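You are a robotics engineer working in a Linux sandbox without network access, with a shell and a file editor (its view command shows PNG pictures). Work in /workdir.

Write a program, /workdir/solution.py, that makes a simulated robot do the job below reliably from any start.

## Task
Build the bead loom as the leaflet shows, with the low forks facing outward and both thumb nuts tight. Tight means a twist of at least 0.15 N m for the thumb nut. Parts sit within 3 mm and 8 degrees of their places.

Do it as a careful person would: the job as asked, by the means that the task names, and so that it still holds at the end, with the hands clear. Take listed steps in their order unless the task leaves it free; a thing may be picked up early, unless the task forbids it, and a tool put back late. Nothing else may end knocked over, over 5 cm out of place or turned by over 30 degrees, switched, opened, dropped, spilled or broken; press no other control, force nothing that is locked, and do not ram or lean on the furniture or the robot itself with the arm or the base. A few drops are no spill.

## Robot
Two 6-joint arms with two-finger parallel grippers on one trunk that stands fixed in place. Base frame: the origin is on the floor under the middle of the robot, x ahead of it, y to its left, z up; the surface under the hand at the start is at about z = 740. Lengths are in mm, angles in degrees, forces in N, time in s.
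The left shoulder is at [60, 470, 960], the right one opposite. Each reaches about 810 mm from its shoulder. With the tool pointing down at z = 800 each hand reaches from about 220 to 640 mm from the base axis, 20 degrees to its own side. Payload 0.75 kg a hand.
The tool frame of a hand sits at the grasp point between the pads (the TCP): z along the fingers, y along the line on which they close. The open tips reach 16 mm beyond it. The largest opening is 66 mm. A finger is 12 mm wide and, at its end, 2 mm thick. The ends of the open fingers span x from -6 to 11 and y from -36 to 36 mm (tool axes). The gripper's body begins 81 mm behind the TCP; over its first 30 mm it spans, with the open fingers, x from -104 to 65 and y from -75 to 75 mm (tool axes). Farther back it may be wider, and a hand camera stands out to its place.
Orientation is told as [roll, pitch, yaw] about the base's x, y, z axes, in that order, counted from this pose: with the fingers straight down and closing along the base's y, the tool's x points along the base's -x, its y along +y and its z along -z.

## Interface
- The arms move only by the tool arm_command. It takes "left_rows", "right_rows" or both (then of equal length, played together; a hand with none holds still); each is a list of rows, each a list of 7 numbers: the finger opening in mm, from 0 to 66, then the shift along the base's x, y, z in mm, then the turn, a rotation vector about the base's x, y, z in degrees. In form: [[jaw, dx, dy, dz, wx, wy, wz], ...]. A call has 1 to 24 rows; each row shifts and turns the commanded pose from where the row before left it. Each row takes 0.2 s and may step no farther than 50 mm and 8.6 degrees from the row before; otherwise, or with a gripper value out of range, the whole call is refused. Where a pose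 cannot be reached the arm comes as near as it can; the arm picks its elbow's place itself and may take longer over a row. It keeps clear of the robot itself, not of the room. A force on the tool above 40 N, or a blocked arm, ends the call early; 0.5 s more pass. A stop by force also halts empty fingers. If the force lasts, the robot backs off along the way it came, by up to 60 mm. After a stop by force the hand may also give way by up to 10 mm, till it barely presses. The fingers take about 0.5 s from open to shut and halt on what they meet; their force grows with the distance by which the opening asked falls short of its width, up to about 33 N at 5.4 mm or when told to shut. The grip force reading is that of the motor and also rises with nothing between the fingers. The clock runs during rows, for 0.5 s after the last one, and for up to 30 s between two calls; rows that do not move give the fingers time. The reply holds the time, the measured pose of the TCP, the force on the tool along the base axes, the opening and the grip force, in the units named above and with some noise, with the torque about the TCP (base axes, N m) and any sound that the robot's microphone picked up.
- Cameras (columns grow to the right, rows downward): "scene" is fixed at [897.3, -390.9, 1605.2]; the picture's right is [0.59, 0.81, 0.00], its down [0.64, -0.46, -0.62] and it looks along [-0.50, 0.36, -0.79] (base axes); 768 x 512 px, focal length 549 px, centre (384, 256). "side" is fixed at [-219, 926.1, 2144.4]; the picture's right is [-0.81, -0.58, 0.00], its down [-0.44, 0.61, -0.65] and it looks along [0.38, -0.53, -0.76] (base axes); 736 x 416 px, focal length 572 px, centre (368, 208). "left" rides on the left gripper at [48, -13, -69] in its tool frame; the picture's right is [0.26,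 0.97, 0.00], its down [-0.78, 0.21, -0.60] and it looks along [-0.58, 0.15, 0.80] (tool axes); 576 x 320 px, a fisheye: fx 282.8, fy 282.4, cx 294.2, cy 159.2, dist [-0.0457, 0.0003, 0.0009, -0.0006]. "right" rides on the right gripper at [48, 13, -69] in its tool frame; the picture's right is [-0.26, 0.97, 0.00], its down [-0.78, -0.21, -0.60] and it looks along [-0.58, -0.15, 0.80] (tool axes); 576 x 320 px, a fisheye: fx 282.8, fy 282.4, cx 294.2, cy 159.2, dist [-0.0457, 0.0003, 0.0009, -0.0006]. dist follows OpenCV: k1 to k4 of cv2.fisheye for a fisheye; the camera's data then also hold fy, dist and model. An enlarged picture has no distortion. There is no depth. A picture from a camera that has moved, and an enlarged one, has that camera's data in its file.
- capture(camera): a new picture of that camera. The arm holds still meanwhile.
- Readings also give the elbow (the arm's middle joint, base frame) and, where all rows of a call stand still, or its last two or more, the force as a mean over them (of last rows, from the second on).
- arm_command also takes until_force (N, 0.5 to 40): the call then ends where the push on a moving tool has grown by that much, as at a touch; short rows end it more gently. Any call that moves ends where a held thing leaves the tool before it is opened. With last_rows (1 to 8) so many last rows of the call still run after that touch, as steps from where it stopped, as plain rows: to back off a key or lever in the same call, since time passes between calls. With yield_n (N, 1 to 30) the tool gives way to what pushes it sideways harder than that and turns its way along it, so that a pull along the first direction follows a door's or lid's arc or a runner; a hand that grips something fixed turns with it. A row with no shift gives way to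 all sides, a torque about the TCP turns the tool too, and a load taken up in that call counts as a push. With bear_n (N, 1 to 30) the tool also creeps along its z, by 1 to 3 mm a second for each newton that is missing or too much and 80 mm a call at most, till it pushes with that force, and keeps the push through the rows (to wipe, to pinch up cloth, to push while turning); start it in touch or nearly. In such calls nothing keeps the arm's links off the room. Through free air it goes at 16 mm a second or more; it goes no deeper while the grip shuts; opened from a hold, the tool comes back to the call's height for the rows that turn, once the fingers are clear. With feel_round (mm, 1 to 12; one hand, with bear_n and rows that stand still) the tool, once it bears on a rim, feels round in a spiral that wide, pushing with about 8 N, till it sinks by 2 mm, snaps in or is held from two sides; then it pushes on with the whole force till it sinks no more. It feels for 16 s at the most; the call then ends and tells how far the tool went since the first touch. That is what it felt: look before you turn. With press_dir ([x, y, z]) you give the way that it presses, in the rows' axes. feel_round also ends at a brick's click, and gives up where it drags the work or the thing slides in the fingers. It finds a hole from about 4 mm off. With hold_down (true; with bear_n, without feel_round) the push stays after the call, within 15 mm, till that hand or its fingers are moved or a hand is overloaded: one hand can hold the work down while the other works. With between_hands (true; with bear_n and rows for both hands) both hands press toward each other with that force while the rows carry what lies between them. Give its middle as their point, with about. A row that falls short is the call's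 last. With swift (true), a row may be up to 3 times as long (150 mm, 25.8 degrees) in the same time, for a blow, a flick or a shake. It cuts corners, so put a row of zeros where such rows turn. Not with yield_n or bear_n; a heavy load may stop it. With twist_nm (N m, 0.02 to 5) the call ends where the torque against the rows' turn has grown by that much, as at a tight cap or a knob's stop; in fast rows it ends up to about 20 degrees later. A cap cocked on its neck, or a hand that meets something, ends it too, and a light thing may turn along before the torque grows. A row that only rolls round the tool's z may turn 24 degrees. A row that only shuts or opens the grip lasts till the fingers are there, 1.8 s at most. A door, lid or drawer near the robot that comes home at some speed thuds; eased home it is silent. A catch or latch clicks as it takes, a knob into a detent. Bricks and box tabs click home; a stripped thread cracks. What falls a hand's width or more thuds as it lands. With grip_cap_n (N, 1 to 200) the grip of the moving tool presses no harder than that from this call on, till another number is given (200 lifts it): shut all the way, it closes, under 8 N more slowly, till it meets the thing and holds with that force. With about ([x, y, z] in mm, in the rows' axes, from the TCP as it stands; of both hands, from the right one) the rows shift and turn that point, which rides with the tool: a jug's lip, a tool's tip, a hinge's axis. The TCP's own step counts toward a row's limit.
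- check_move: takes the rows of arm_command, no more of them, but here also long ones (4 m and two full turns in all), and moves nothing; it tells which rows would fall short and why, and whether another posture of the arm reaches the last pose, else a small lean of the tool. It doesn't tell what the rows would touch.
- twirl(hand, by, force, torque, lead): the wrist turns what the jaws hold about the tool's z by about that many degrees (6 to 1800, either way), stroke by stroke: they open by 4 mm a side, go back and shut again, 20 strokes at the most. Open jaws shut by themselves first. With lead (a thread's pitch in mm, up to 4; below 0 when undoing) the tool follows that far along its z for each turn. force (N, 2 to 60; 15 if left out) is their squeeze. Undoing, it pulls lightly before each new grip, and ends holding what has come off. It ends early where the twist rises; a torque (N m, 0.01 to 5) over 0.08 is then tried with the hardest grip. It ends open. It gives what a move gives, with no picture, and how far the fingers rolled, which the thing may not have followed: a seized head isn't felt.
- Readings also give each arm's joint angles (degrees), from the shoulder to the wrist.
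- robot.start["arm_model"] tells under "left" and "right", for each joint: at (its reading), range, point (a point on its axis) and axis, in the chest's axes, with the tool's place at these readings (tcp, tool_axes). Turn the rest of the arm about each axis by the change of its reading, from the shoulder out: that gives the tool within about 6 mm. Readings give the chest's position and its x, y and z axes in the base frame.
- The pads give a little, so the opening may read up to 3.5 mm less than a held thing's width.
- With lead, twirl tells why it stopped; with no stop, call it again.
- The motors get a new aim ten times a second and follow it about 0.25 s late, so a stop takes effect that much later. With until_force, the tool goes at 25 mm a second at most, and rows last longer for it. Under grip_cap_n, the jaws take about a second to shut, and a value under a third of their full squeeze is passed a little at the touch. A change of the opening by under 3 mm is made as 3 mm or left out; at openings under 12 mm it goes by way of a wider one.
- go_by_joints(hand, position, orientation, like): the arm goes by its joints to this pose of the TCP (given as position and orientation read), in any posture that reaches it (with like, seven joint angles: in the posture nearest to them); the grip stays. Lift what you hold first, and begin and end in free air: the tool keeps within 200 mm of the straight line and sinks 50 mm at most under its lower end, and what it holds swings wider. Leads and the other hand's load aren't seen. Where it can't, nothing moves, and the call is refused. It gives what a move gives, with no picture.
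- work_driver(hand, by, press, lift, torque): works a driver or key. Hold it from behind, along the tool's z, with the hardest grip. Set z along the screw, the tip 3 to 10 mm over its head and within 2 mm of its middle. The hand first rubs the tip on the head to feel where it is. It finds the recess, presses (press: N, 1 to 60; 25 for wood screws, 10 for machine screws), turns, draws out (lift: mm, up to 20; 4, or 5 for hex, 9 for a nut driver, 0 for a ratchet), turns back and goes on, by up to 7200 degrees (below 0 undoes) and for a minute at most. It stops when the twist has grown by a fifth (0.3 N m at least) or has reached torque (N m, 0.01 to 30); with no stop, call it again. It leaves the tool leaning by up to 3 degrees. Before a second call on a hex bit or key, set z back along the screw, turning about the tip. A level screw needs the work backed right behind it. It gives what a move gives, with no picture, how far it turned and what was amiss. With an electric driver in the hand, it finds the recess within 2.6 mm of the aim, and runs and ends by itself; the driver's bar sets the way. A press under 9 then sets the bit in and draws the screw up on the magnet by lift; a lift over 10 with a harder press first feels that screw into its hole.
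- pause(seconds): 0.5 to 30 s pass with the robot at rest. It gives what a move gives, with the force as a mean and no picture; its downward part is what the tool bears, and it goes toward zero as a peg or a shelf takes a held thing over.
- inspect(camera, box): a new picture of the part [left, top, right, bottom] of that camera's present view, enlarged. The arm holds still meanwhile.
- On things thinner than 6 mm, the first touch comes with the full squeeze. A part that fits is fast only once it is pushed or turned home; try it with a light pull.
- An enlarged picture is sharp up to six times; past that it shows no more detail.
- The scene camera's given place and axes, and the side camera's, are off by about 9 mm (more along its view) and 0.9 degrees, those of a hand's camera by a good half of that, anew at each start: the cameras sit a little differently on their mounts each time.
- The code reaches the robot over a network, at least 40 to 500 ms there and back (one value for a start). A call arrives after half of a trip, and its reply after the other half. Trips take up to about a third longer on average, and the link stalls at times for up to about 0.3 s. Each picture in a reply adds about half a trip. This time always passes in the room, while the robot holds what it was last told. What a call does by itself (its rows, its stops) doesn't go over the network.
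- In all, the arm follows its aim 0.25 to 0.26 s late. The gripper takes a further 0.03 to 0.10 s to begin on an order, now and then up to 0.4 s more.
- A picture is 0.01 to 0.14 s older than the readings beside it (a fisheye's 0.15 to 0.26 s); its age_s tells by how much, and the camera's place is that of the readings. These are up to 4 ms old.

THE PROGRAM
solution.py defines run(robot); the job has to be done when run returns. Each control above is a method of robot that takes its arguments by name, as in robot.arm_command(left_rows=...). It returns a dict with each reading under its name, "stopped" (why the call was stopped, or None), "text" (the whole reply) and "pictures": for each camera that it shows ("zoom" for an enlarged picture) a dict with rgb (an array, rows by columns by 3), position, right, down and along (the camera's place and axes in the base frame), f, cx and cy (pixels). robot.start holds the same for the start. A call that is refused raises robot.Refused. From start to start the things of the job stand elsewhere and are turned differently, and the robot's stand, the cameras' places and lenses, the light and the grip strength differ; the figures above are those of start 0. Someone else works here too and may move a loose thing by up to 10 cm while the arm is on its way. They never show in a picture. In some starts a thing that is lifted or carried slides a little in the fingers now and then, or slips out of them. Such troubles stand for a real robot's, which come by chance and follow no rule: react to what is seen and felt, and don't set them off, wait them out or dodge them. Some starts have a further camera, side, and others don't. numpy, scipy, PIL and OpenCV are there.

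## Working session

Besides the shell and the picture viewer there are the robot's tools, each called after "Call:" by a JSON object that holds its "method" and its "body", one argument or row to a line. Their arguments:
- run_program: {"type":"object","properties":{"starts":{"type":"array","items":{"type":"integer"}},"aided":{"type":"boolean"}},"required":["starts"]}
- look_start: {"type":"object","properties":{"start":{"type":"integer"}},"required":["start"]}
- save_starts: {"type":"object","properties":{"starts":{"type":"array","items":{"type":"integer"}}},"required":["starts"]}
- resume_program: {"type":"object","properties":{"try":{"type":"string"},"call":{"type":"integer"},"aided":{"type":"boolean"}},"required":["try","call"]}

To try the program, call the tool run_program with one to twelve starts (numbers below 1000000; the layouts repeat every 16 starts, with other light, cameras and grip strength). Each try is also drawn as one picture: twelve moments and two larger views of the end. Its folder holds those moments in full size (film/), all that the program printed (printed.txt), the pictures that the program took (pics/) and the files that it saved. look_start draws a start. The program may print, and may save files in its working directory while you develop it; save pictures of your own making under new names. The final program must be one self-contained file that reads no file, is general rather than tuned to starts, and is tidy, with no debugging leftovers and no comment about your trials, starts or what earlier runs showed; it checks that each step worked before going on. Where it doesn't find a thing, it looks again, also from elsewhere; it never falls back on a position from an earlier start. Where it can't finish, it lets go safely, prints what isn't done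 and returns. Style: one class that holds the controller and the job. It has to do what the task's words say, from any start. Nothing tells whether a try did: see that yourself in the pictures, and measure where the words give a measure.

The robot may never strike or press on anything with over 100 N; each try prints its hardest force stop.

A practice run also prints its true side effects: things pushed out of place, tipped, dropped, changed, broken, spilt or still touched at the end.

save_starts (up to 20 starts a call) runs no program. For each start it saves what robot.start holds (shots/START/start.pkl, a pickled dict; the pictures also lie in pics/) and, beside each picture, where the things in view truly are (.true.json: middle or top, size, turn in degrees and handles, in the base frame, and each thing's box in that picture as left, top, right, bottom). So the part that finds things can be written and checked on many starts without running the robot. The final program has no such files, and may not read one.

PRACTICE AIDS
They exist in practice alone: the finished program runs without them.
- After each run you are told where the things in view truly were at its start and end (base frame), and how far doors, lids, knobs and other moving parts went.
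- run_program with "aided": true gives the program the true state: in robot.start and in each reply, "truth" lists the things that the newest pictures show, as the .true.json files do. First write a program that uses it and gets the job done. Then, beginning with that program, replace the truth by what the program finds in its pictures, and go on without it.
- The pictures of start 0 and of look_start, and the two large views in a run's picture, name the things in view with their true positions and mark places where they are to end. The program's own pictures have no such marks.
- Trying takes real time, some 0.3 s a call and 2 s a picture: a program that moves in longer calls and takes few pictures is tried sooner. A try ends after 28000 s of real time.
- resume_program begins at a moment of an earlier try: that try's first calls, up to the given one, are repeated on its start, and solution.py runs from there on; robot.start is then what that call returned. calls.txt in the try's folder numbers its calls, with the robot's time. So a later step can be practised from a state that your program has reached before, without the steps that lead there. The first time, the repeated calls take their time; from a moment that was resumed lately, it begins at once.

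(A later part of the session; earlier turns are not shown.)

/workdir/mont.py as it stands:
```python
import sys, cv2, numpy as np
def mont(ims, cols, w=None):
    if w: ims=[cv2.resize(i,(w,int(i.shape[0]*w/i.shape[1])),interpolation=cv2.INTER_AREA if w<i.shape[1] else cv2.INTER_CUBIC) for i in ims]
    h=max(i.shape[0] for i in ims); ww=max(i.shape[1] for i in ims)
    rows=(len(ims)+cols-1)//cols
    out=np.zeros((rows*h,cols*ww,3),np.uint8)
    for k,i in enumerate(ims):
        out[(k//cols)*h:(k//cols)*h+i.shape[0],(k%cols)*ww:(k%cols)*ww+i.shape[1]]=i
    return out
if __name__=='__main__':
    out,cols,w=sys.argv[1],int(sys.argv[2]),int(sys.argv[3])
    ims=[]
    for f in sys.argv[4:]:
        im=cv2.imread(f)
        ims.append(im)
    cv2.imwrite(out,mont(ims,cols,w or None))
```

```bash
cd /workdir; ls; wc -l src/*.py; cat dev.py; cat devrun.py; cat solution.py
```

```text
__pycache__
an1.py
an2.py
an3.py
an4.py
cal11.py
dev.py
devrun.py
last.sh
lay.py
lib.py
mont.py
ortho.py
pics
plot.py
runs
shots
showp.py
solution.py
src
start0
t_arm.py
t_arm2.py
t_arm3.py
t_base.py
t_base2.py
t_base3.py
t_fing.py
t_fing2.py
t_fing3.py
t_motion.py
t_p1.py
t_p2.py
t_p3.py
t_p4.py
v
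   11 src/a_head.py
  145 src/b_geom.py
  188 src/c_shapes.py
  195 src/d_sight.py
   95 src/e_plan.py
  330 src/f_class.py
   97 src/g_skills.py
 1061 total
import sys,pickle,glob,json,time; sys.path.insert(0,'/workdir')
for _f in sorted(glob.glob('/workdir/src/*.py')): exec(compile(open(_f).read(),_f,'exec'))
from mont import mont
np.set_printoptions(precision=2,suppress=True,linewidth=190)
def read_pose(r,h):
    a=r[h+'_orientation']; return frame(r[h+'_position'],about_z(a[2])@about_y(a[1])@about_x(a[0])@TOOL_DOWN)
def P(run,n): return pickle.load(open(glob.glob(f'/workdir/runs/{run:03d}_*')[0]+f'/p{n:03d}.pkl','rb'))
def bgr(view): return np.clip(np.exp(view.image)-25,0,255).astype('u1')[...,::-1].copy()
def draw(view,items,im=None,k=1,text=''):
    if im is None: im=cv2.resize(bgr(view),None,fx=k,fy=k,interpolation=cv2.INTER_CUBIC)
    for shape,pose,bl,*c in items:
        p,t=contours(view,shape,pose,bl)
        if not len(p): continue
        px,n=imaged(view,pose,p,t); o,m=edge_offsets(view,px,n,1.2)
        for u,mm in zip(px,m):
            cv2.circle(im,tuple(int(round(((x+.5)*k-.5)*16)) for x in u),int(16*1.0),c[0] if c else ((0,255,0) if mm>.4 else (255,0,255)),-1,cv2.LINE_AA,4)
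    if text: cv2.putText(im,text,(4,16),0,.5,(0,0,0),3); cv2.putText(im,text,(4,16),0,.5,(255,255,0),1)
    return im
def rectify(view,pose,x0,x1,y0,y1,res,grid=10):
    xs=np.arange(x0,x1,res); ys=np.arange(y1,y0,-res); X,Y=np.meshgrid(xs,ys)
    im=sample(bgr(view),project(view,carry(pose,np.stack([X,Y,0*X],-1))))
    if grid:
        o=im.copy()
        for x in range(int(np.ceil(x0/grid))*grid,int(x1)+1,grid):
            c=int(round((x-x0)/res)); cv2.line(o,(c,0),(c,len(ys)),(255,255,0)); cv2.putText(im,str(x),(c+2,12),0,.4,(255,0,0))
        for y in range(int(np.ceil(y0/grid))*grid,int(y1)+1,grid):
            c=int(round((y1-y)/res)); cv2.line(o,(0,c),(len(xs),c),(255,255,0)); cv2.putText(im,str(y),(2,c-2),0,.4,(255,0,0))
        im=cv2.addWeighted(im,.7,o,.3,0)
    return im
from scipy.optimize import least_squares
def fish_to_pin(p,f=230,size=576):
    u,v=np.meshgrid(np.arange(size)-size/2+.5,np.arange(size)-size/2+.5); r=np.hypot(u,v)/f; th=np.arctan(r); k=p['dist']
    td=th*(1+k[0]*th**2+k[1]*th**4+k[2]*th**6+k[3]*th**8); s=td/np.maximum(r,1e-9)/f
    im=cv2.remap(p['rgb'],(p['f']*u*s+p['cx']-.5).astype('f4'),(p['fy']*v*s+p['cy']-.5).astype('f4'),cv2.INTER_CUBIC,borderMode=cv2.BORDER_REPLICATE)
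    return dict(p,rgb=im,f=f,cx=size/2,cy=size/2)
def param_fit(model,x0,sig,widths=(6,4,3,2,1.5,1.2,1.2),mask=None):
    """model(x)-> list of (view,points,tangents) with constant counts."""
    x=np.array(x0,float); sig=np.array(sig,float)
    for w in widths:
        tg=[]
        for i,(v,p,t) in enumerate(model(x)):
            px,n=imaged(v,np.eye(4),p,t); o,m=edge_offsets(v,px,n,w); m=m*inside(v,px)
            if mask is not None: m=m*mask(i,x,v,p)
            tg.append((px+n*o[:,None],n,np.sqrt(m)/(.7*w)))
        def res(x): return np.concatenate([((project(v,p)-a)*n).sum(1)*m for (v,p,t),(a,n,m) in zip(model(x),tg)]+[(x-x0)/sig])
        s=least_squares(res,x,x_scale=sig,max_nfev=3); x=s.x
    r=s.fun[:-len(x)]; print('rms',np.sqrt((r**2).sum()/sum((m**2).sum() for a,n,m in tg)),'merit',np.mean(np.concatenate([m**2 for a,n,m in tg]))*(.7*w)**2)
    return x
def seg(a,b,n):
    a=np.array(a,float);b=np.array(b,float); return np.c_[a+np.outer((np.arange(n)+.5)/n,b-a),np.tile(unit(b-a),(n,1))]
def dots(view,p,t,k=1,text=''):
    im=cv2.resize(bgr(view),None,fx=k,fy=k,interpolation=cv2.INTER_CUBIC)
    px,n=imaged(view,np.eye(4),p,t); o,m=edge_offsets(view,px,n,1.2)
    for u,mm in zip(px,m):
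        if abs(u).max()<2000: cv2.circle(im,tuple(int(round(((x+.5)*k-.5)*16)) for x in u),16,((0,255,0) if mm>.4 else (255,0,255)),-1,cv2.LINE_AA,4)
    if text: cv2.putText(im,text,(4,16),0,.5,(255,255,0),1)
    return im
from dev import *
import traceback,os
class Spy:
    """Wraps the robot: counts calls and pictures, keeps odd reply lines."""
    def __init__(s,robot,pr): s.robot=robot; s.start=robot.start; s.Refused=robot.Refused; s.pr=pr; s.calls=0; s.npic=0; s.last=robot.start; s.truth=robot.start.get('truth'); s.hist=[]
    def __getattr__(s,name):
        f=getattr(s.robot,name)
        def call(**kw):
            r=f(**kw); s.calls+=1
            if name in('inspect','capture'): s.npic+=1; s.pic=list(r['pictures'].values())[0]
            if 'left_position' in r: s.last=r
            if r.get('truth'): s.truth=r['truth']
            ex=[l for l in r['text'].split('\n') if l and not l.startswith(('left_','right_','chest','t:','truth')) and 'joints allow' not in l]
            if name not in('inspect','capture') and (ex or r.get('stopped')): s.pr('  !!',name,r.get('stopped'),ex)
            return r
        return call
class Dev(LoomBuilder):
    verbose=1
    def __init__(s,robot):
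        s.f=open('log.txt','w'); s.spy=Spy(robot,s.pr); s.nfit=0; s.moves=[]; os.makedirs('fits',exist_ok=True); s.label=''
        super().__init__(s.spy)
    def pr(s,*a): print(f'[{s.spy.calls}]',*a,file=s.f,flush=True)
    def observe(s,view,thing,*a,**k):
        s.label=thing.name+('(held)' if thing.holder else ''); r=super().observe(view,thing,*a,**k); s.label=''; return r
    def look(s,arm):
        v=super().look(arm); v.n=s.spy.npic; v.pic=s.spy.pic; return v
    def look_from(s,cam,box):
        v=super().look_from(cam,box); v.n=s.spy.npic; v.pic=s.spy.pic; return v
    def sight(s,view,shape,where,blockers):
        f=super().sight(view,shape,where,blockers); s.nfit+=1
        s.pr(f'  fit{s.nfit} pic{view.n} {s.label} score {f.score:.2f} n {f.count} sur {f.surprise:.1f}',f.twist.round(1))
        cv2.imwrite(f'fits/{s.nfit:03d}.jpg',draw(view,[(shape,f.pose,blockers)],text=f'{s.nfit} {s.label} {f.score:.2f}'),[cv2.IMWRITE_JPEG_QUALITY,92])
        pickle.dump(dict(n=view.n,pic={k:v for k,v in view.pic.items() if k!='rgb'},pose=view.pose,shape=shape,expected=where(s.mean),doubt=f.doubt,bl=blockers,fit=f.pose,score=f.score,label=s.label),open(f'fits/{s.nfit:03d}.pkl','wb'))
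        return f
    def play(s,arm,aims,rest=0,**k):
        r=super().play(arm,aims,rest,**k); L=s.spy.last
        s.moves.append(dict(call=s.spy.calls,h=arm.name,aim=arm.aim,q=arm.q,centre=arm.centre,T=s.tool(arm),F=L[arm.name+'_force'],M=L[arm.name+'_moment'],w=arm.opening)); return r
    def settle(s,arm,goal,point,height,tol):
        c=s.spy.calls; r=super().settle(arm,goal,point,height,tol); s.pr('  settle',r,height,np.round(s.miss(arm,goal,point),2),'rot',twist_between(goal,s.tool(arm))[3:].round(1),s.spy.calls-c,'calls'); return r
    def plan(s,thing,seat,*a,**k):
        t=time.time(); p=super().plan(thing,seat,*a,**k)
        s.pr('plan',thing.name,p and (p.arm.name,round(p.cost,2),p.grip.width,rotation_vector(p.grip.pose[:3,:3]@TOOL_DOWN.T).round(),joint_angles(p.arm,seat@p.end@p.grip.pose).round()),round(time.time()-t,1),'s'); return p
    def snap(s,P,rad,tag,cams=None):
        for cam in s.cameras:
            if cams and cam.name not in cams: continue
            p=cam.picture; v=Record(pose=nudged(camera_pose(p),s.mean[cam.slot]),f=p['f'],centre=np.array([p['cx'],p['cy']]))
            u=project(v,np.array(P,float)); h=p['f']*rad/length(P-v.pose[:3,3]); H,W=p['rgb'].shape[:2]
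            b=[max(0,u[0]-h*1.4),max(0,u[1]-h),min(W,u[0]+h*1.4),min(H,u[1]+h)]
            if b[2]-b[0]>20 and b[3]-b[1]>20:
                im=s.spy.inspect(camera=cam.name,box=[int(x) for x in b])['pictures']['zoom']['rgb'][...,::-1].copy(); cv2.putText(im,f'{s.spy.calls} {tag}',(4,20),0,.7,(255,255,0),2); cv2.imwrite(f'snap_{s.spy.npic:03d}_{tag}.jpg',im)
    def from_truth(s):
        tr=s.spy.start['truth']; T=lambda n:[t for t in tr if n in t['name']]; D=spread(3,3,.05,.02,.02,1.5)
        def at(t): return flat(*t['centre'][:2],TABLE,t['yaw'])
        s.put(s.base,at(T('base')[0]),spread(1,1,.05,.02,.02,.5))
        u=T('upright'); c=np.mean([t['centre'] for t in u],0); s.put(s.block,flat(*c[:2],TABLE,u[0]['yaw'])@flat(-4,0,0),D)
        u=T('roller')+T('spring'); c=np.mean([t['centre'] for t in u],0); s.put(s.cradle,flat(*c[:2],TABLE,u[0]['yaw']),D)
        for th,(x,y) in zip(s.uprights,SOCKETS): s.put(th,flat(x,y,PLATE),spread(.4,.3,.2,1,.7,1),s.block)
        for th,x,z in zip(s.rollers+s.bars,(-75,25,-25,75),(21,21,19,19)): s.put(th,flat(x,0,z),spread(.8,1.5,.5,.3,.1,.7),s.cradle)
        for c,th in s.spools.items(): s.put(th,at(T(c)[0]),D)
        for th,t in zip(s.nuts,T('nut')): s.put(th,at(t),D)
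        s.put(s.cup,at(T('cup')[0]),D)
        s.back=max(s.pose(t)[0,3] for t in s.things)+75
    def save(s):
        pickle.dump(dict(moves=s.moves,mean=s.mean),open('log.pkl','wb'))
        for a in s.arms: s.pr(a.name,'zeros',s.mean[a.zeros],'mount',s.mean[a.mount],'eye',s.mean[a.eye])
        for t in s.known(): s.pr(t.name,s.pose(t)[:3,3].round(1),rotation_vector(s.pose(t)[:3,:3]).round(1))
def guarded(d,f):
    try: f()
    except Exception: d.pr(traceback.format_exc())
    d.save()
import sys; sys.path.insert(0,'/workdir')
from devrun import *
def run(robot):
    d=Dev(robot)
    def job():
        d.from_truth()
        for a in d.arms: d.park(a)
        for a in d.arms:
            for j in (66,36):
                d.set_jaw(a,j); d.see_fingers(a)
            a.jaw=66
        B=d.pose(d.base)
        for a in d.arms:
            for spin,lean,up in ((0,30,170),(80,10,130),(-80,20,130)):
                P=np.array([B[0,3]-20,B[1,3]-60*a.side,TABLE+PLATE]); R=about_z(heading(P-a.shoulder))@about_y(-lean)@about_z(spin)@TOOL_DOWN
                d.travel(a,frame(P-R[:,2]*up,R),1); d.observe(d.look(a),d.base)
        def install(th,seat,point,depth,tag,grips=None):
            p=d.plan(th,d.pose(d.base)@seat,grips=grips); a=p.arm
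            d.take(th,p); d.pr('width',a.opening); pt=np.array(point,float)
            goal=d.hover(a,seat@p.end,pt,depth); q=carry(d.in_hand(th),pt); P=carry(goal,q)+UP*depth
            d.snap(P,45,tag)
            for i in range(14):
                b,h=d.miss(a,goal,q); d.pr('   down',round(b,2),round(h,1),a.force,'lag',a.aim-a.q)
                if h<.7: break
                d.sink(a,goal,q,2.5 if h>depth-6 else min(8,h),.5 if h>depth else 0)
            d.snap(P,45,tag)
            return a
        for c,th in d.spools.items():
            a=install(th,flat(*STUDS[c],PLATE),(0,0,0),49,c); d.let_go(a,d.base,60); d.observe(d.look(a),th)
        a=install(d.cup,flat(*RECESS,PLATE-7),(0,0,0),7,'cup'); d.let_go(a,d.base,60); d.observe(d.look(a),d.cup)
        th=d.uprights[3]
        a=install(th,flat(-122,-20,PLATE,180),(0,0,-13),13,'up'); d.let_go(a,d.base,70); d.observe(d.look(a),th)
        th=d.nuts[0] if d.pose(d.nuts[0])[1,3]>0 else d.nuts[1]
        a=install(th,flat(*STUDS['teal'],STUD_TOP-4),(0,0,0),4,'nut',grips=round_grips(3,24,[0]))
        P=d.pose(th)[:3,3]
        for i in range(3):
            r=d.spy.twirl(hand=a.name,by=720,force=15,torque=.2,lead=1.5); d.note(r); d.pr(d.tool(a)[:3,3],a.opening); d.snap(P,45,'twirl')
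    guarded(d,job)
```

```bash
cd /workdir; cat src/a_head.py src/b_geom.py src/c_shapes.py src/d_sight.py
```

```text
"""Builds the bead loom of the leaflet with two soft arms and four cameras."""

import functools
import itertools
import math
from types import SimpleNamespace as Record

import cv2
import numpy as np
from scipy.spatial import ConvexHull


# --------------------------------------------------------------------------- poses

UP = np.array([0.0, 0.0, 1.0])
TOOL_DOWN = np.diag([-1.0, 1.0, -1.0])
RADIAN = math.pi / 180


def rotation(vector):
    """Rotation matrix of a rotation vector in degrees."""
    return cv2.Rodrigues(np.asarray(vector, float) * RADIAN)[0]


def rotation_vector(matrix):
    return cv2.Rodrigues(np.ascontiguousarray(matrix))[0].ravel() / RADIAN


def about_x(angle):
    c, s = math.cos(angle * RADIAN), math.sin(angle * RADIAN)
    return np.array([[1, 0, 0], [0, c, -s], [0, s, c]])


def about_y(angle):
    c, s = math.cos(angle * RADIAN), math.sin(angle * RADIAN)
    return np.array([[c, 0, s], [0, 1, 0], [-s, 0, c]])


def about_z(angle):
    c, s = math.cos(angle * RADIAN), math.sin(angle * RADIAN)
    return np.array([[c, -s, 0], [s, c, 0], [0, 0, 1]])


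def frame(position=(0, 0, 0), axes=None):
    pose = np.eye(4)
    pose[:3, 3] = position
    if axes is not None:
        pose[:3, :3] = axes
    return pose


def flat(x, y, z, yaw=0.0):
    return frame((x, y, z), about_z(yaw))


def inverse(pose):
    return frame(-pose[:3, 3] @ pose[:3, :3], pose[:3, :3].T)


def carry(pose, points):
    return np.asarray(points, float) @ pose[:3, :3].T + pose[:3, 3]


def shifted(pose, shift):
    return frame(pose[:3, 3] + shift, pose[:3, :3])


def nudged(pose, twist):
    """The pose shifted by twist[:3] and turned about its own origin by twist[3:]."""
    return frame(pose[:3, 3] + twist[:3], rotation(twist[3:]) @ pose[:3, :3])


def twist_between(start, end):
    return np.r_[end[:3, 3] - start[:3, 3], rotation_vector(end[:3, :3] @ start[:3, :3].T)]


def length(vector):
    return float(np.linalg.norm(vector))


def unit(vectors):
    vectors = np.asarray(vectors, float)
    return vectors / np.maximum(np.linalg.norm(vectors, axis=-1, keepdims=True), 1e-9)


def angle_between(a, b):
    return math.acos(np.clip(unit(a) @ unit(b), -1, 1)) / RADIAN


def heading(vector):
    return math.atan2(vector[1], vector[0]) / RADIAN


def wrapped(angle):
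    return (angle + 180) % 360 - 180


# --------------------------------------------------------------------------- arm geometry

JOINTS = [0, 1, 3, 4, 5, 6]


def arm_geometry(name, start):
    model = start["arm_model"][name]
    points = np.array(model["point"]) + start["chest position"]
    upper = points[3] - points[1]
    return Record(
        name=name,
        side=1 if name == "right" else -1,
        shoulder=points[1],
        upper=length(upper),
        bend=math.copysign(angle_between(upper, UP), upper[0]) - model["at"][1],
        fore=length(points[5] - points[3]),
        hand=length(np.array(model["tcp"]) - model["point"][5]),
        limits=np.array(model["range"])[JOINTS].T,
    )


def skeleton(arm, q):
    """Elbow, wrist and tool pose at the joint angles q."""
    swing = about_z(arm.side * q[0])
    elbow = arm.shoulder + (swing @ about_y(q[1] + arm.bend))[:, 2] * arm.upper
    forearm = swing @ about_y(q[1] + q[2])
    wrist = elbow + forearm[:, 2] * arm.fore
    axes = forearm @ about_z(arm.side * q[3]) @ about_y(q[4]) @ about_z(arm.side * q[5])
    return elbow, wrist, frame(wrist + axes[:, 2] * arm.hand, axes)


def tool_pose(arm, q):
    return skeleton(arm, q)[2]


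def joint_angles(arm, pose):
    """Elbow-up joint angles for a tool pose; beyond reach, those of the stretched arm."""
    wrist = pose[:3, 3] - pose[:3, 2] * arm.hand - arm.shoulder
    span = min(length(wrist), arm.upper + arm.fore)
    knee = math.acos(max(-1, min(1, (span ** 2 - arm.upper ** 2 - arm.fore ** 2) / (2 * arm.upper * arm.fore))))
    slope = math.atan2(math.hypot(wrist[0], wrist[1]), wrist[2])
    slope -= math.atan2(arm.fore * math.sin(knee), arm.upper + arm.fore * math.cos(knee))
    swing = heading(wrist)
    rest = (about_z(swing) @ about_y((slope + knee) / RADIAN)).T @ pose[:3, :3]
    return np.array([
        arm.side * swing,
        slope / RADIAN - arm.bend,
        knee / RADIAN + arm.bend,
        arm.side * heading(rest[:2, 2]),
        math.acos(max(-1, min(1, rest[2, 2]))) / RADIAN,
        arm.side * heading((-rest[2, 0], rest[2, 1])),
    ])


def jacobian(arm, q):
    """Tool twist (mm, degrees) per degree of each joint."""
    pose = tool_pose(arm, q)
    return np.array([twist_between(pose, tool_pose(arm, q + step)) for step in np.eye(6) * 0.05]).T / 0.05



# --------------------------------------------------------------------------- shapes

TABLE = 740.0
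PLATE = 18.0
STUD_TOP = 67.0
STUDS = {"teal": (-68, -62), "red": (-2, -62)}
RECESS = (66, -60)
RECESS_DEPTH = 7.0
MORTISES = [(122, 80), (122, -20), (-122, 80), (-122, -20)]
SOCKETS = [(48, 36), (48, -36), (-48, 36), (-48, -36)]
TENON = 13.0
SPOOL_HEIGHT = 35.5
LOW_FORK = (16.6, 30.7)
HIGH_FORK = (-13.3, 66.5)


def line(start, end, pitch):
    """Points along an edge, each followed by the edge's direction."""
    start, end = np.asarray(start, float), np.asarray(end, float)
    count = max(1, round(length(end - start) / pitch))
    points = start + np.outer((np.arange(count) + 0.5) / count, end - start)
    return np.c_[points, np.tile(unit(end - start), (count, 1))]


def chain(corners, pitch):
    return np.vstack([line(a, b, pitch) for a, b in zip(corners, corners[1:])])


def rectangle(x, y, z, half_x, half_y, pitch):
    return chain([(x + a * half_x, y + b * half_y, z) for a, b in ((1, 1), (-1, 1), (-1, -1), (1, -1), (1, 1))], pitch)


def ring(x, y, z, radius, pitch):
    angles = np.linspace(0, 2 * math.pi, max(10, round(2 * math.pi * radius / pitch)), endpoint=False)
    cos, sin = np.cos(angles), np.sin(angles)
    return np.c_[x + radius * cos, y + radius * sin, z + 0 * cos, -sin, cos, 0 * cos]


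def hull(corners, shrink=0.25):
    """The planes that bound a convex solid."""
    planes = np.unique(ConvexHull(np.asarray(corners, float)).equations.round(4), axis=0)
    return planes + (0, 0, 0, shrink)


def cuboid(low, high):
    return hull(list(itertools.product(*zip(low, high))))


def drum(x, y, low, high, radius):
    return hull(np.vstack([ring(x, y, z, radius, radius / 3.5)[:, :3] for z in (low, high)]), 0.1)


def rod(start, end, radius):
    return np.array(start, float), np.array(end, float), radius


def bulk(x, y, low, high, half_x, half_y, radius=0.0):
    """A box with rounded upright edges that the hand has to keep clear of."""
    return x, y, (low + high) / 2, half_x, half_y, (high - low) / 2, radius


def shape_of(edges, solids, bulks=(), rods=(), pitch=2.0):
    return Record(edges=np.vstack(edges), solids=list(solids), bulks=np.array(bulks, float), rods=list(rods), pitch=pitch)


def base_shape():
    edges = [rectangle(0, 0, PLATE, 160, 95, 6), ring(*RECESS, PLATE, 22.1, 4)]
    edges += [rectangle(x, y, PLATE, 13.25, 6.25, 3) for x, y in MORTISES]
    studs = STUDS.values()
    return shape_of(edges, [cuboid((-160, -95, 0), (160, 95, PLATE))] + [drum(x, y, PLATE, STUD_TOP, 2.7) for x, y in studs],
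                    [bulk(0, 0, 0, PLATE, 160, 95)] + [bulk(x, y, PLATE, STUD_TOP, 0, 0, 3) for x, y in studs],
                    [rod((x, y, PLATE + 4), (x, y, STUD_TOP - 2), 2.85) for x, y in studs], 4)


def block_shape():
    edges = [rectangle(0, 0, PLATE, 95, 60, 5), rectangle(0, 0, 0, 95, 60, 7)]
    return shape_of(edges, [cuboid((-95, -60, 0), (95, 60, PLATE))], [bulk(0, 0, 0, PLATE, 95, 60)])


def cradle_shape():
    spans = ((-100, -81.2), (-68.8, -29), (-21, 18.8), (31.2, 71), (79, 100))
    edges = [rectangle((a + b) / 2, y, 22, (b - a) / 2, 5, 5) for a, b in spans for y in (-52, 52)]
    edges += [line((x, -47, 6), (x, 47, 6), 5) for x in (-100, 100)] + [line((-100, y, 0), (100, y, 0), 7) for y in (-62, 62)]
    solids = [cuboid((-100, -62, 0), (100, 62, 6))] + [cuboid((-100, y - 5, 0), (100, y + 5, 20)) for y in (-52, 52)]
    return shape_of(edges, solids, [bulk(0, 0, 0, 6, 100, 62)] + [bulk(0, y, 0, 22, 100, 5) for y in (-52, 52)])


def spool_shape():
    top = SPOOL_HEIGHT
    circles = ((top, 16.7), (top - 3, 16.7), (top, 4.7), (3, 16.1), (0, 16.7))
    edges = [ring(0, 0, z, radius, 2) for z, radius in circles] + [ring(0, 0, top - 1, 3.6, 1.5)]
    solids = [drum(0, 0, 0, top - 1.2, 15.9), drum(0, 0, top - 3, top - 1.2, 16.6), drum(0, 0, 0, 3, 16.6)]
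    return shape_of(edges, solids, [bulk(0, 0, 0, top, 0, 0, 17)], [rod((0, 0, 4), (0, 0, top - 4), 16.1)], 1.5)


def nut_shape():
    edges = [ring(0, 0, 13, 11.1, 1.5), ring(0, 0, 13, 3.25, 1), ring(0, 0, 4, 11.6, 2)]
    return shape_of(edges, [drum(0, 0, 4, 11.5, 11.5), drum(0, 0, 4, 13, 11)], [bulk(0, 0, 0, 13, 0, 0, 12)],
                    [rod((0, 0, 5), (0, 0, 11), 11.9)], 1.5)


def cup_shape():
    edges = [ring(0, 0, 28, 21, 2), ring(0, 0, 28, 17.95, 2), ring(0, 0, 1.2, 21, 3)]
    return shape_of(edges, [drum(0, 0, 1, 28, 20.9)], [bulk(0, 0, 0, 28, 0, 0, 21.5)], [rod((0, 0, 3), (0, 0, 26), 21)])


def upright_shape():
    """Its origin is at the root of the tenon, and its x points to the low fork."""
    runs = [[(-24, 0), (-24, 75.5)], [(-22, 77.3), (-18.6, 77.3)], [(-16.6, 75), (-16.6, 67)], [(-10, 67), (-10, 75)],
            [(-8, 77.3), (-4, 77.3)], [(-2, 75.5), (-2, 64.5), (8, 41.5)], [(11.3, 39), (11.3, 31)],
            [(12.9, 27.2), (16.6, 25.7), (20.3, 27.2)], [(22, 31), (22, 39)], [(24, 41.3), (29.5, 41.3)],
            [(32, 38.5), (32, 0), (13, 0)], [(-13, 0), (-24, 0)], [(13, -1), (13, -12)], [(12, -13), (-12, -13)],
            [(-13, -12), (-13, -1)]]
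    edges = [chain([(x, y, z) for x, z in run], 2.5) for run in runs for y in (-6, 6)]
    crossings = ((-24, 0), (32, 0), (-23.4, 76.8), (-2.6, 76.8), (31.2, 40.4), (23.5, 41.3), (-18.3, 77.3), (-8.3, 77.3),
                 (12.5, -12.5), (-12.5, -12.5))
    edges += [line((x, -5, z), (x, 5, z), 2) for x, z in crossings]
    pieces = ([(-24, 0), (32, 0), (32, 25.7), (-24, 25.7)], [(-24, 20), (11.3, 20), (11.3, 34), (-2, 64), (-24, 64)],
              [(22, 20), (32, 20), (32, 39), (29.5, 41), (24, 41), (22, 39)], [(-13, -13), (13, -13), (13, 5), (-13, 5)],
              [(-24, 60), (-16.6, 60), (-16.6, 75), (-18.6, 77), (-22, 77), (-24, 75)],
              [(-10, 60), (-2, 60), (-2, 75), (-4, 77), (-8, 77), (-10, 75)])
    solids = [hull([(x, y, z) for x, z in piece for y in (-6, 6)]) for piece in pieces]
    return shape_of(edges, solids, [bulk(4, 0, -TENON, 42, 28, 6), bulk(-11, 0, 42, 78, 13, 6)])


def shaft_shape(radius, half, pin):
    """A roller or a spring bar along y: a body between two pins."""
    lay = frame(axes=about_x(90))
    circles = [ring(0, 0, side * z, size, 1.5) for side in (-1, 1) for z, size in ((half, radius - 0.5), (60.5, pin))]
    rods = [rod((0, 1 - half, 0), (0, half - 1, 0), radius)] + [rod((0, side * (half + 2), 0), (0, side * 60, 0), pin)
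                                                                for side in (-1, 1)]
    solids = placed([drum(0, 0, -half, half, radius - 0.6), drum(0, 0, -60.5, 60.5, pin - 0.1)], lay)
    return shape_of([moved_edges(edges, lay) for edges in circles], solids,
                    [bulk(0, 0, -radius, radius, radius, half), bulk(0, 0, -pin, pin, pin, 61)], rods)


def moved_edges(edges, pose):
    return np.c_[carry(pose, edges[:, :3]), edges[:, 3:] @ pose[:3, :3].T]


def placed(solids, pose):
    back = inverse(pose)
    return [planes @ back for planes in solids]


def assembly(members):
    """One shape made of (shape, pose) pairs."""
    return shape_of([moved_edges(shape.edges, pose) for shape, pose in members],
                    [solid for shape, pose in members for solid in placed(shape.solids, pose)],
                    rods=[(*carry(pose, (a, b)), radius) for shape, pose in members for a, b, radius in shape.rods], pitch=3)


FINGER_SECTIONS = ((16, -2.1, 7.8, 0, 1.5), (-40, -23, 19, 5.7, 25), (-50, -27, 30, 7, 27), (-62, -27, 30, 7, 27),
                   (-85, -20, 20, 7, 27))
HAND_BOXES = (((-24, -76, -112), (24, 76, -81)), ((-32, -32, -200), (30, 32, -112)), ((-104, -23, -135), (-50, 23, -84)),
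              ((-60, -23, -150), (-20, 23, -115)))


def finger_corners(opening, side):
    """Per cross-section of a finger, from the tip back, its four corners in the tool frame."""
    return np.array([[(x, side * (y + opening / 2), z) for x, y in ((x0, y0), (x1, y0), (x1, y1), (x0, y1))]
                     for z, x0, x1, y0, y1 in FINGER_SECTIONS])


def finger_shape(opening):
    """The straight edges that the fingers show to their own camera."""
    runs = (((8, 1.5, 16), (13.8, 14.3, -13)), ((6.2, 0, 16.2), (-1.2, -0.1, 15.8)), ((-2.1, 0, 15), (-25.4, 6.5, -48)))
    return shape_of([line(*[(x, side * (y + opening / 2), z) for x, y, z in run], 1.2) for run in runs for side in (-1, 1)], [])


@functools.lru_cache(maxsize=None)
def hand_solids(opening):
    fingers = [finger_corners(opening, side) for side in (-1, 1)]
    return ([hull(part.reshape(-1, 3), -0.7) for finger in fingers for part in (finger[:2], finger[1:])]
            + [cuboid(*box) for box in HAND_BOXES])


@functools.lru_cache(maxsize=None)
def hand_points(opening, side):
    """Points all over the fingers, the gripper's body and its camera, in the tool frame."""
    points = [chain(corners, 7)[:, :3] for finger in (-1, 1) for corners in finger_corners(opening, finger).swapaxes(0, 1)]
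    points += [finger_corners(opening, finger)[0] for finger in (-1, 1)]
    for low, high in HAND_BOXES + (((40, 13 * side - 13, -96), (66, 13 * side + 13, -66)),):
        grid = np.array(list(itertools.product(*[np.linspace(a, b, round((b - a) / 16) + 1) for a, b in zip(low, high)])))
        points.append(grid[((grid == low) | (grid == high)).any(1)])
    return np.vstack(points)


# --------------------------------------------------------------------------- seeing

FAINT = 0.02


def camera_pose(picture):
    left, _, right = np.linalg.svd(np.array([picture["right"], picture["down"], picture["along"]], float).T)
    return frame(picture["position"], left @ right)


def view_of(picture, pose):
    """A picture in logarithmic colours, so that an edge counts the same in light and shade."""
    image = cv2.GaussianBlur(np.log(picture["rgb"].astype(np.float32) + 25), (0, 0), 0.7)
    centre = np.array([picture["cx"], picture["cy"]]) - 0.5
    return Record(image=image, pose=pose, f=picture["f"], centre=centre, spreads=[])


def project(view, points):
    local = (points - view.pose[:3, 3]) @ view.pose[:3, :3]
    return local[..., :2] / np.maximum(local[..., 2:], 1e-3) * view.f + view.centre


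def inside(view, pixels, border=3):
    return ((pixels > border) & (pixels < np.array(view.image.shape[1::-1]) - border)).all(-1)


def sample(image, pixels):
    grid = pixels.reshape(len(pixels), -1, 2).astype(np.float32)
    values = cv2.remap(image, grid, None, cv2.INTER_LINEAR, borderMode=cv2.BORDER_REPLICATE)
    return values.reshape(pixels.shape[:-1] + image.shape[2:])


def hidden(points, eye, solids):
    """Which points lie behind one of the convex solids, each an array of planes."""
    result = np.zeros(len(points), bool)
    for planes in solids:
        near = points @ planes[:, :3].T + planes[:, 3]
        far = planes[:, :3] @ eye + planes[:, 3]
        cross = near / np.where(abs(near - far) < 1e-9, 1e-9, near - far)
        enter = np.where(near > far, cross, 0).max(1)
        leave = np.where(near <= far, cross, 1).min(1)
        result |= np.maximum(enter, 0) < np.minimum(leave, 1)
    return result


def contours(view, shape, pose, blockers):
    """The points and directions, in the shape's frame, of the edges that the view can show."""
    eye = carry(inverse(pose), view.pose[:3, 3])
    pieces = [shape.edges]
    for start, end, radius in shape.rods:
        axis = unit(end - start)
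        across = eye - start - axis * ((eye - start) @ axis)
        part = min(radius / max(length(across), 1e-6), 1)
        for side in (-1, 1):
            offset = radius * (part * unit(across) + side * math.sqrt(1 - part ** 2) * np.cross(axis, unit(across)))
            pieces.append(line(start + offset, end + offset, shape.pitch))
    edges = np.vstack(pieces)
    edges = edges[inside(view, project(view, carry(pose, edges[:, :3])))]
    edges = edges[~hidden(edges[:, :3], eye, shape.solids + placed(blockers, inverse(pose)))]
    edges = edges[np.unique(project(view, carry(pose, edges[:, :3])) // 3 @ (1, 1000), return_index=True)[1]]
    return edges[:, :3], edges[:, 3:]


def imaged(view, pose, points, tangents):
    """Pixels and unit normals of edge points."""
    pixels = project(view, carry(pose, points))
    along = unit(project(view, carry(pose, points + 0.1 * tangents)) - pixels)
    return pixels, along[:, ::-1] * (1, -1)


def edge_profiles(view, pixels, normals, reach):
    """How clearly an edge runs across each normal, at each whole pixel from -reach to reach."""
    along = normals[:, ::-1] * (1, -1)
    grid = (pixels[:, None, None] + normals[:, None, None] * np.arange(-reach - 2, reach + 3)[:, None, None]
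            + along[:, None, None] * np.array([-1.5, 0, 1.5])[:, None])
    colours = sample(view.image, grid)
    across = np.linalg.norm((colours[:, 2:] - colours[:, :-2]).mean(2), axis=-1) / 2
    lengthwise = np.linalg.norm(colours[:, 1:-1, 2] - colours[:, 1:-1, 0], axis=-1) / 3
    return across, across ** 2 / (across ** 2 + 4 * lengthwise ** 2 + FAINT ** 2)


def edge_offsets(view, pixels, normals, width):
    """For each point the offset of the likeliest edge within about width pixels, and its clearness."""
    reach = int(2.5 * width) + 2
    strength, clearness = edge_profiles(view, pixels, normals, reach)
    before, middle, after = strength[:, :-2], strength[:, 1:-1], strength[:, 2:]
    peak = (middle > before) & (middle >= after)
    offsets = np.arange(-reach, reach + 1) + np.where(
        peak, (after - before) / np.maximum(2 * (2 * middle - before - after), 1e-9), 0)
    merit = peak * clearness[:, 1:-1] * np.exp(-0.5 * (offsets / width) ** 2)
    rank = merit * np.minimum(middle, 0.15) ** 0.5
    best = np.arange(len(pixels)), rank.argmax(1)
    return offsets[best], merit[best]


def edge_slopes(view, pose, points, normals):
    """Pixels that each point moves along its normal for a unit twist of the pose."""
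    arms = points @ pose[:3, :3].T
    local = (arms + pose[:3, 3] - view.pose[:3, 3]) @ view.pose[:3, :3]
    depth = local[:, 2:]
    slopes = np.c_[normals, -(normals * local[:, :2]).sum(1, keepdims=True) / depth] * view.f / depth
    slopes = slopes @ view.pose[:3, :3].T
    return np.c_[slopes, np.cross(arms, slopes) * RADIAN]


def refine(view, shape, pose, expected, doubt, blockers=(), width=4.0):
    """Draws the shape's edges onto those of the view; doubt is the covariance about the expected pose."""
    prior = np.linalg.inv(doubt)
    found = Record(pose=pose, weight=np.zeros((6, 6)), score=0.0, count=0)
    for step in range(12):
        if step % 4 == 0:
            points, tangents = contours(view, shape, pose, blockers)
        if len(points) < 8:
            return found
        pixels, normals = imaged(view, pose, points, tangents)
        offsets, merit = edge_offsets(view, pixels, normals, width)
        slopes = edge_slopes(view, pose, points, normals)
        weight = slopes.T * merit / (0.7 * width) ** 2
        change = np.linalg.solve(weight @ slopes + prior, weight @ offsets + prior @ twist_between(pose, expected))
        pose, width = nudged(pose, change), max(1.2, width * 0.78)
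    trust = min(1.0, 80 / len(points))
    return Record(pose=pose, weight=weight @ slopes * trust, score=float(merit.mean()), count=len(points))


def edge_field(image):
    """Per pixel a complex number: its size tells how clear an edge is, its angle twice the edge's normal."""
    across, down = (cv2.Sobel(image, cv2.CV_32F, *order, scale=1 / 8) for order in ((1, 0), (0, 1)))
    doubled = ((across + 1j * down) ** 2).sum(-1)
    return doubled / ((across ** 2 + down ** 2).sum(-1) + FAINT ** 2)


def spread_edges(view, level):
    """For eight directions, how near each pixel of the halved view lies to an edge; each level looks twice as far."""
    if not view.spreads:
        field = edge_field(view.image)
        sharp = [np.maximum((field * np.exp(-0.25j * math.pi * k)).real, 0).astype(np.float32) ** 2 for k in range(8)]
        view.spreads.append(np.array([cv2.pyrDown(cv2.dilate(layer, np.ones((3, 3)))) for layer in sharp]))
    while len(view.spreads) <= level:
        size = 2 ** len(view.spreads) + 1
        disc = cv2.getStructuringElement(cv2.MORPH_ELLIPSE, (size, size))
        view.spreads.append(np.array([cv2.blur(cv2.dilate(layer, disc), (size, size)) for layer in view.spreads[-1]]))
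    return view.spreads[level]


def guesses(view, shape, expected, doubt, blockers):
    """The most promising poses within the doubt, from a swarm that draws together step by step."""
    points, tangents = contours(view, shape, expected, blockers)
    if len(points) < 8:
        return []
    chance = np.random.default_rng(0)
    some = chance.permutation(len(points))[:140]
    pixels, normals = imaged(view, expected, points[some], tangents[some])
    slopes = np.stack([edge_slopes(view, expected, points[some], 0 * normals + axis) for axis in np.eye(2)], 1)
    root = np.linalg.cholesky(doubt)
    slopes = slopes @ root
    layers = np.round(np.arctan2(normals[:, 1], normals[:, 0]) * 8 / math.pi).astype(int) % 8
    moves, ways = np.linalg.eigh(np.einsum("nij,nik->jk", slopes, slopes) / len(some))
    moves = np.sqrt(np.maximum(moves, 1e-6))
    swarm = chance.normal(size=(2500, 6)) * 1.3
    for level in [*range(int(np.clip(math.log2(length(moves) / 4), 0, 3)), -1, -1), 0]:
        nearness = spread_edges(view, level)
        spots = np.rint((pixels + np.einsum("nij,kj->kni", slopes, swarm)) / 2).astype(int)
        spots = np.clip(spots, 0, np.array(nearness.shape[:0:-1]) - 1)
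        merit = nearness[layers, spots[..., 1], spots[..., 0]].mean(1) - 0.003 * (swarm ** 2).sum(1)
        leaders = swarm[distinct((swarm @ ways) * moves, merit, 2.0 * 2 ** level, 12)]
        steps = chance.normal(size=(len(leaders), 120, 6)) * np.minimum(1.6 * 2 ** level / moves, 0.6)
        swarm = np.vstack([leaders, (leaders[:, None] + steps @ ways.T).reshape(-1, 6)])
    return [nudged(expected, root @ twist) for twist in leaders[:4]]


def distinct(places, merit, apart, count):
    """Indices of the best places that lie apart from each other."""
    merit, chosen = np.array(merit, float), []
    while len(chosen) < count and np.isfinite(merit.max()):
        chosen.append(int(merit.argmax()))
        merit[np.linalg.norm(places - places[chosen[-1]], axis=1) < apart] = -np.inf
    return chosen


def locate(view, shape, expected, doubt, blockers=()):
    """The pose within the doubt at which the shape fits the view best."""
    prior = np.linalg.inv(doubt)

    def merit(fit):
        twist = twist_between(expected, fit.pose)
        return fit.score * min(fit.count, 60) / 60 - 0.003 * twist @ prior @ twist

    starts = [expected] + guesses(view, shape, expected, doubt, blockers)
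    return max((refine(view, shape, pose, expected, doubt, blockers) for pose in starts), key=merit)


def spread(*deviations):
    return np.diag(np.array(deviations, float) ** 2)
```

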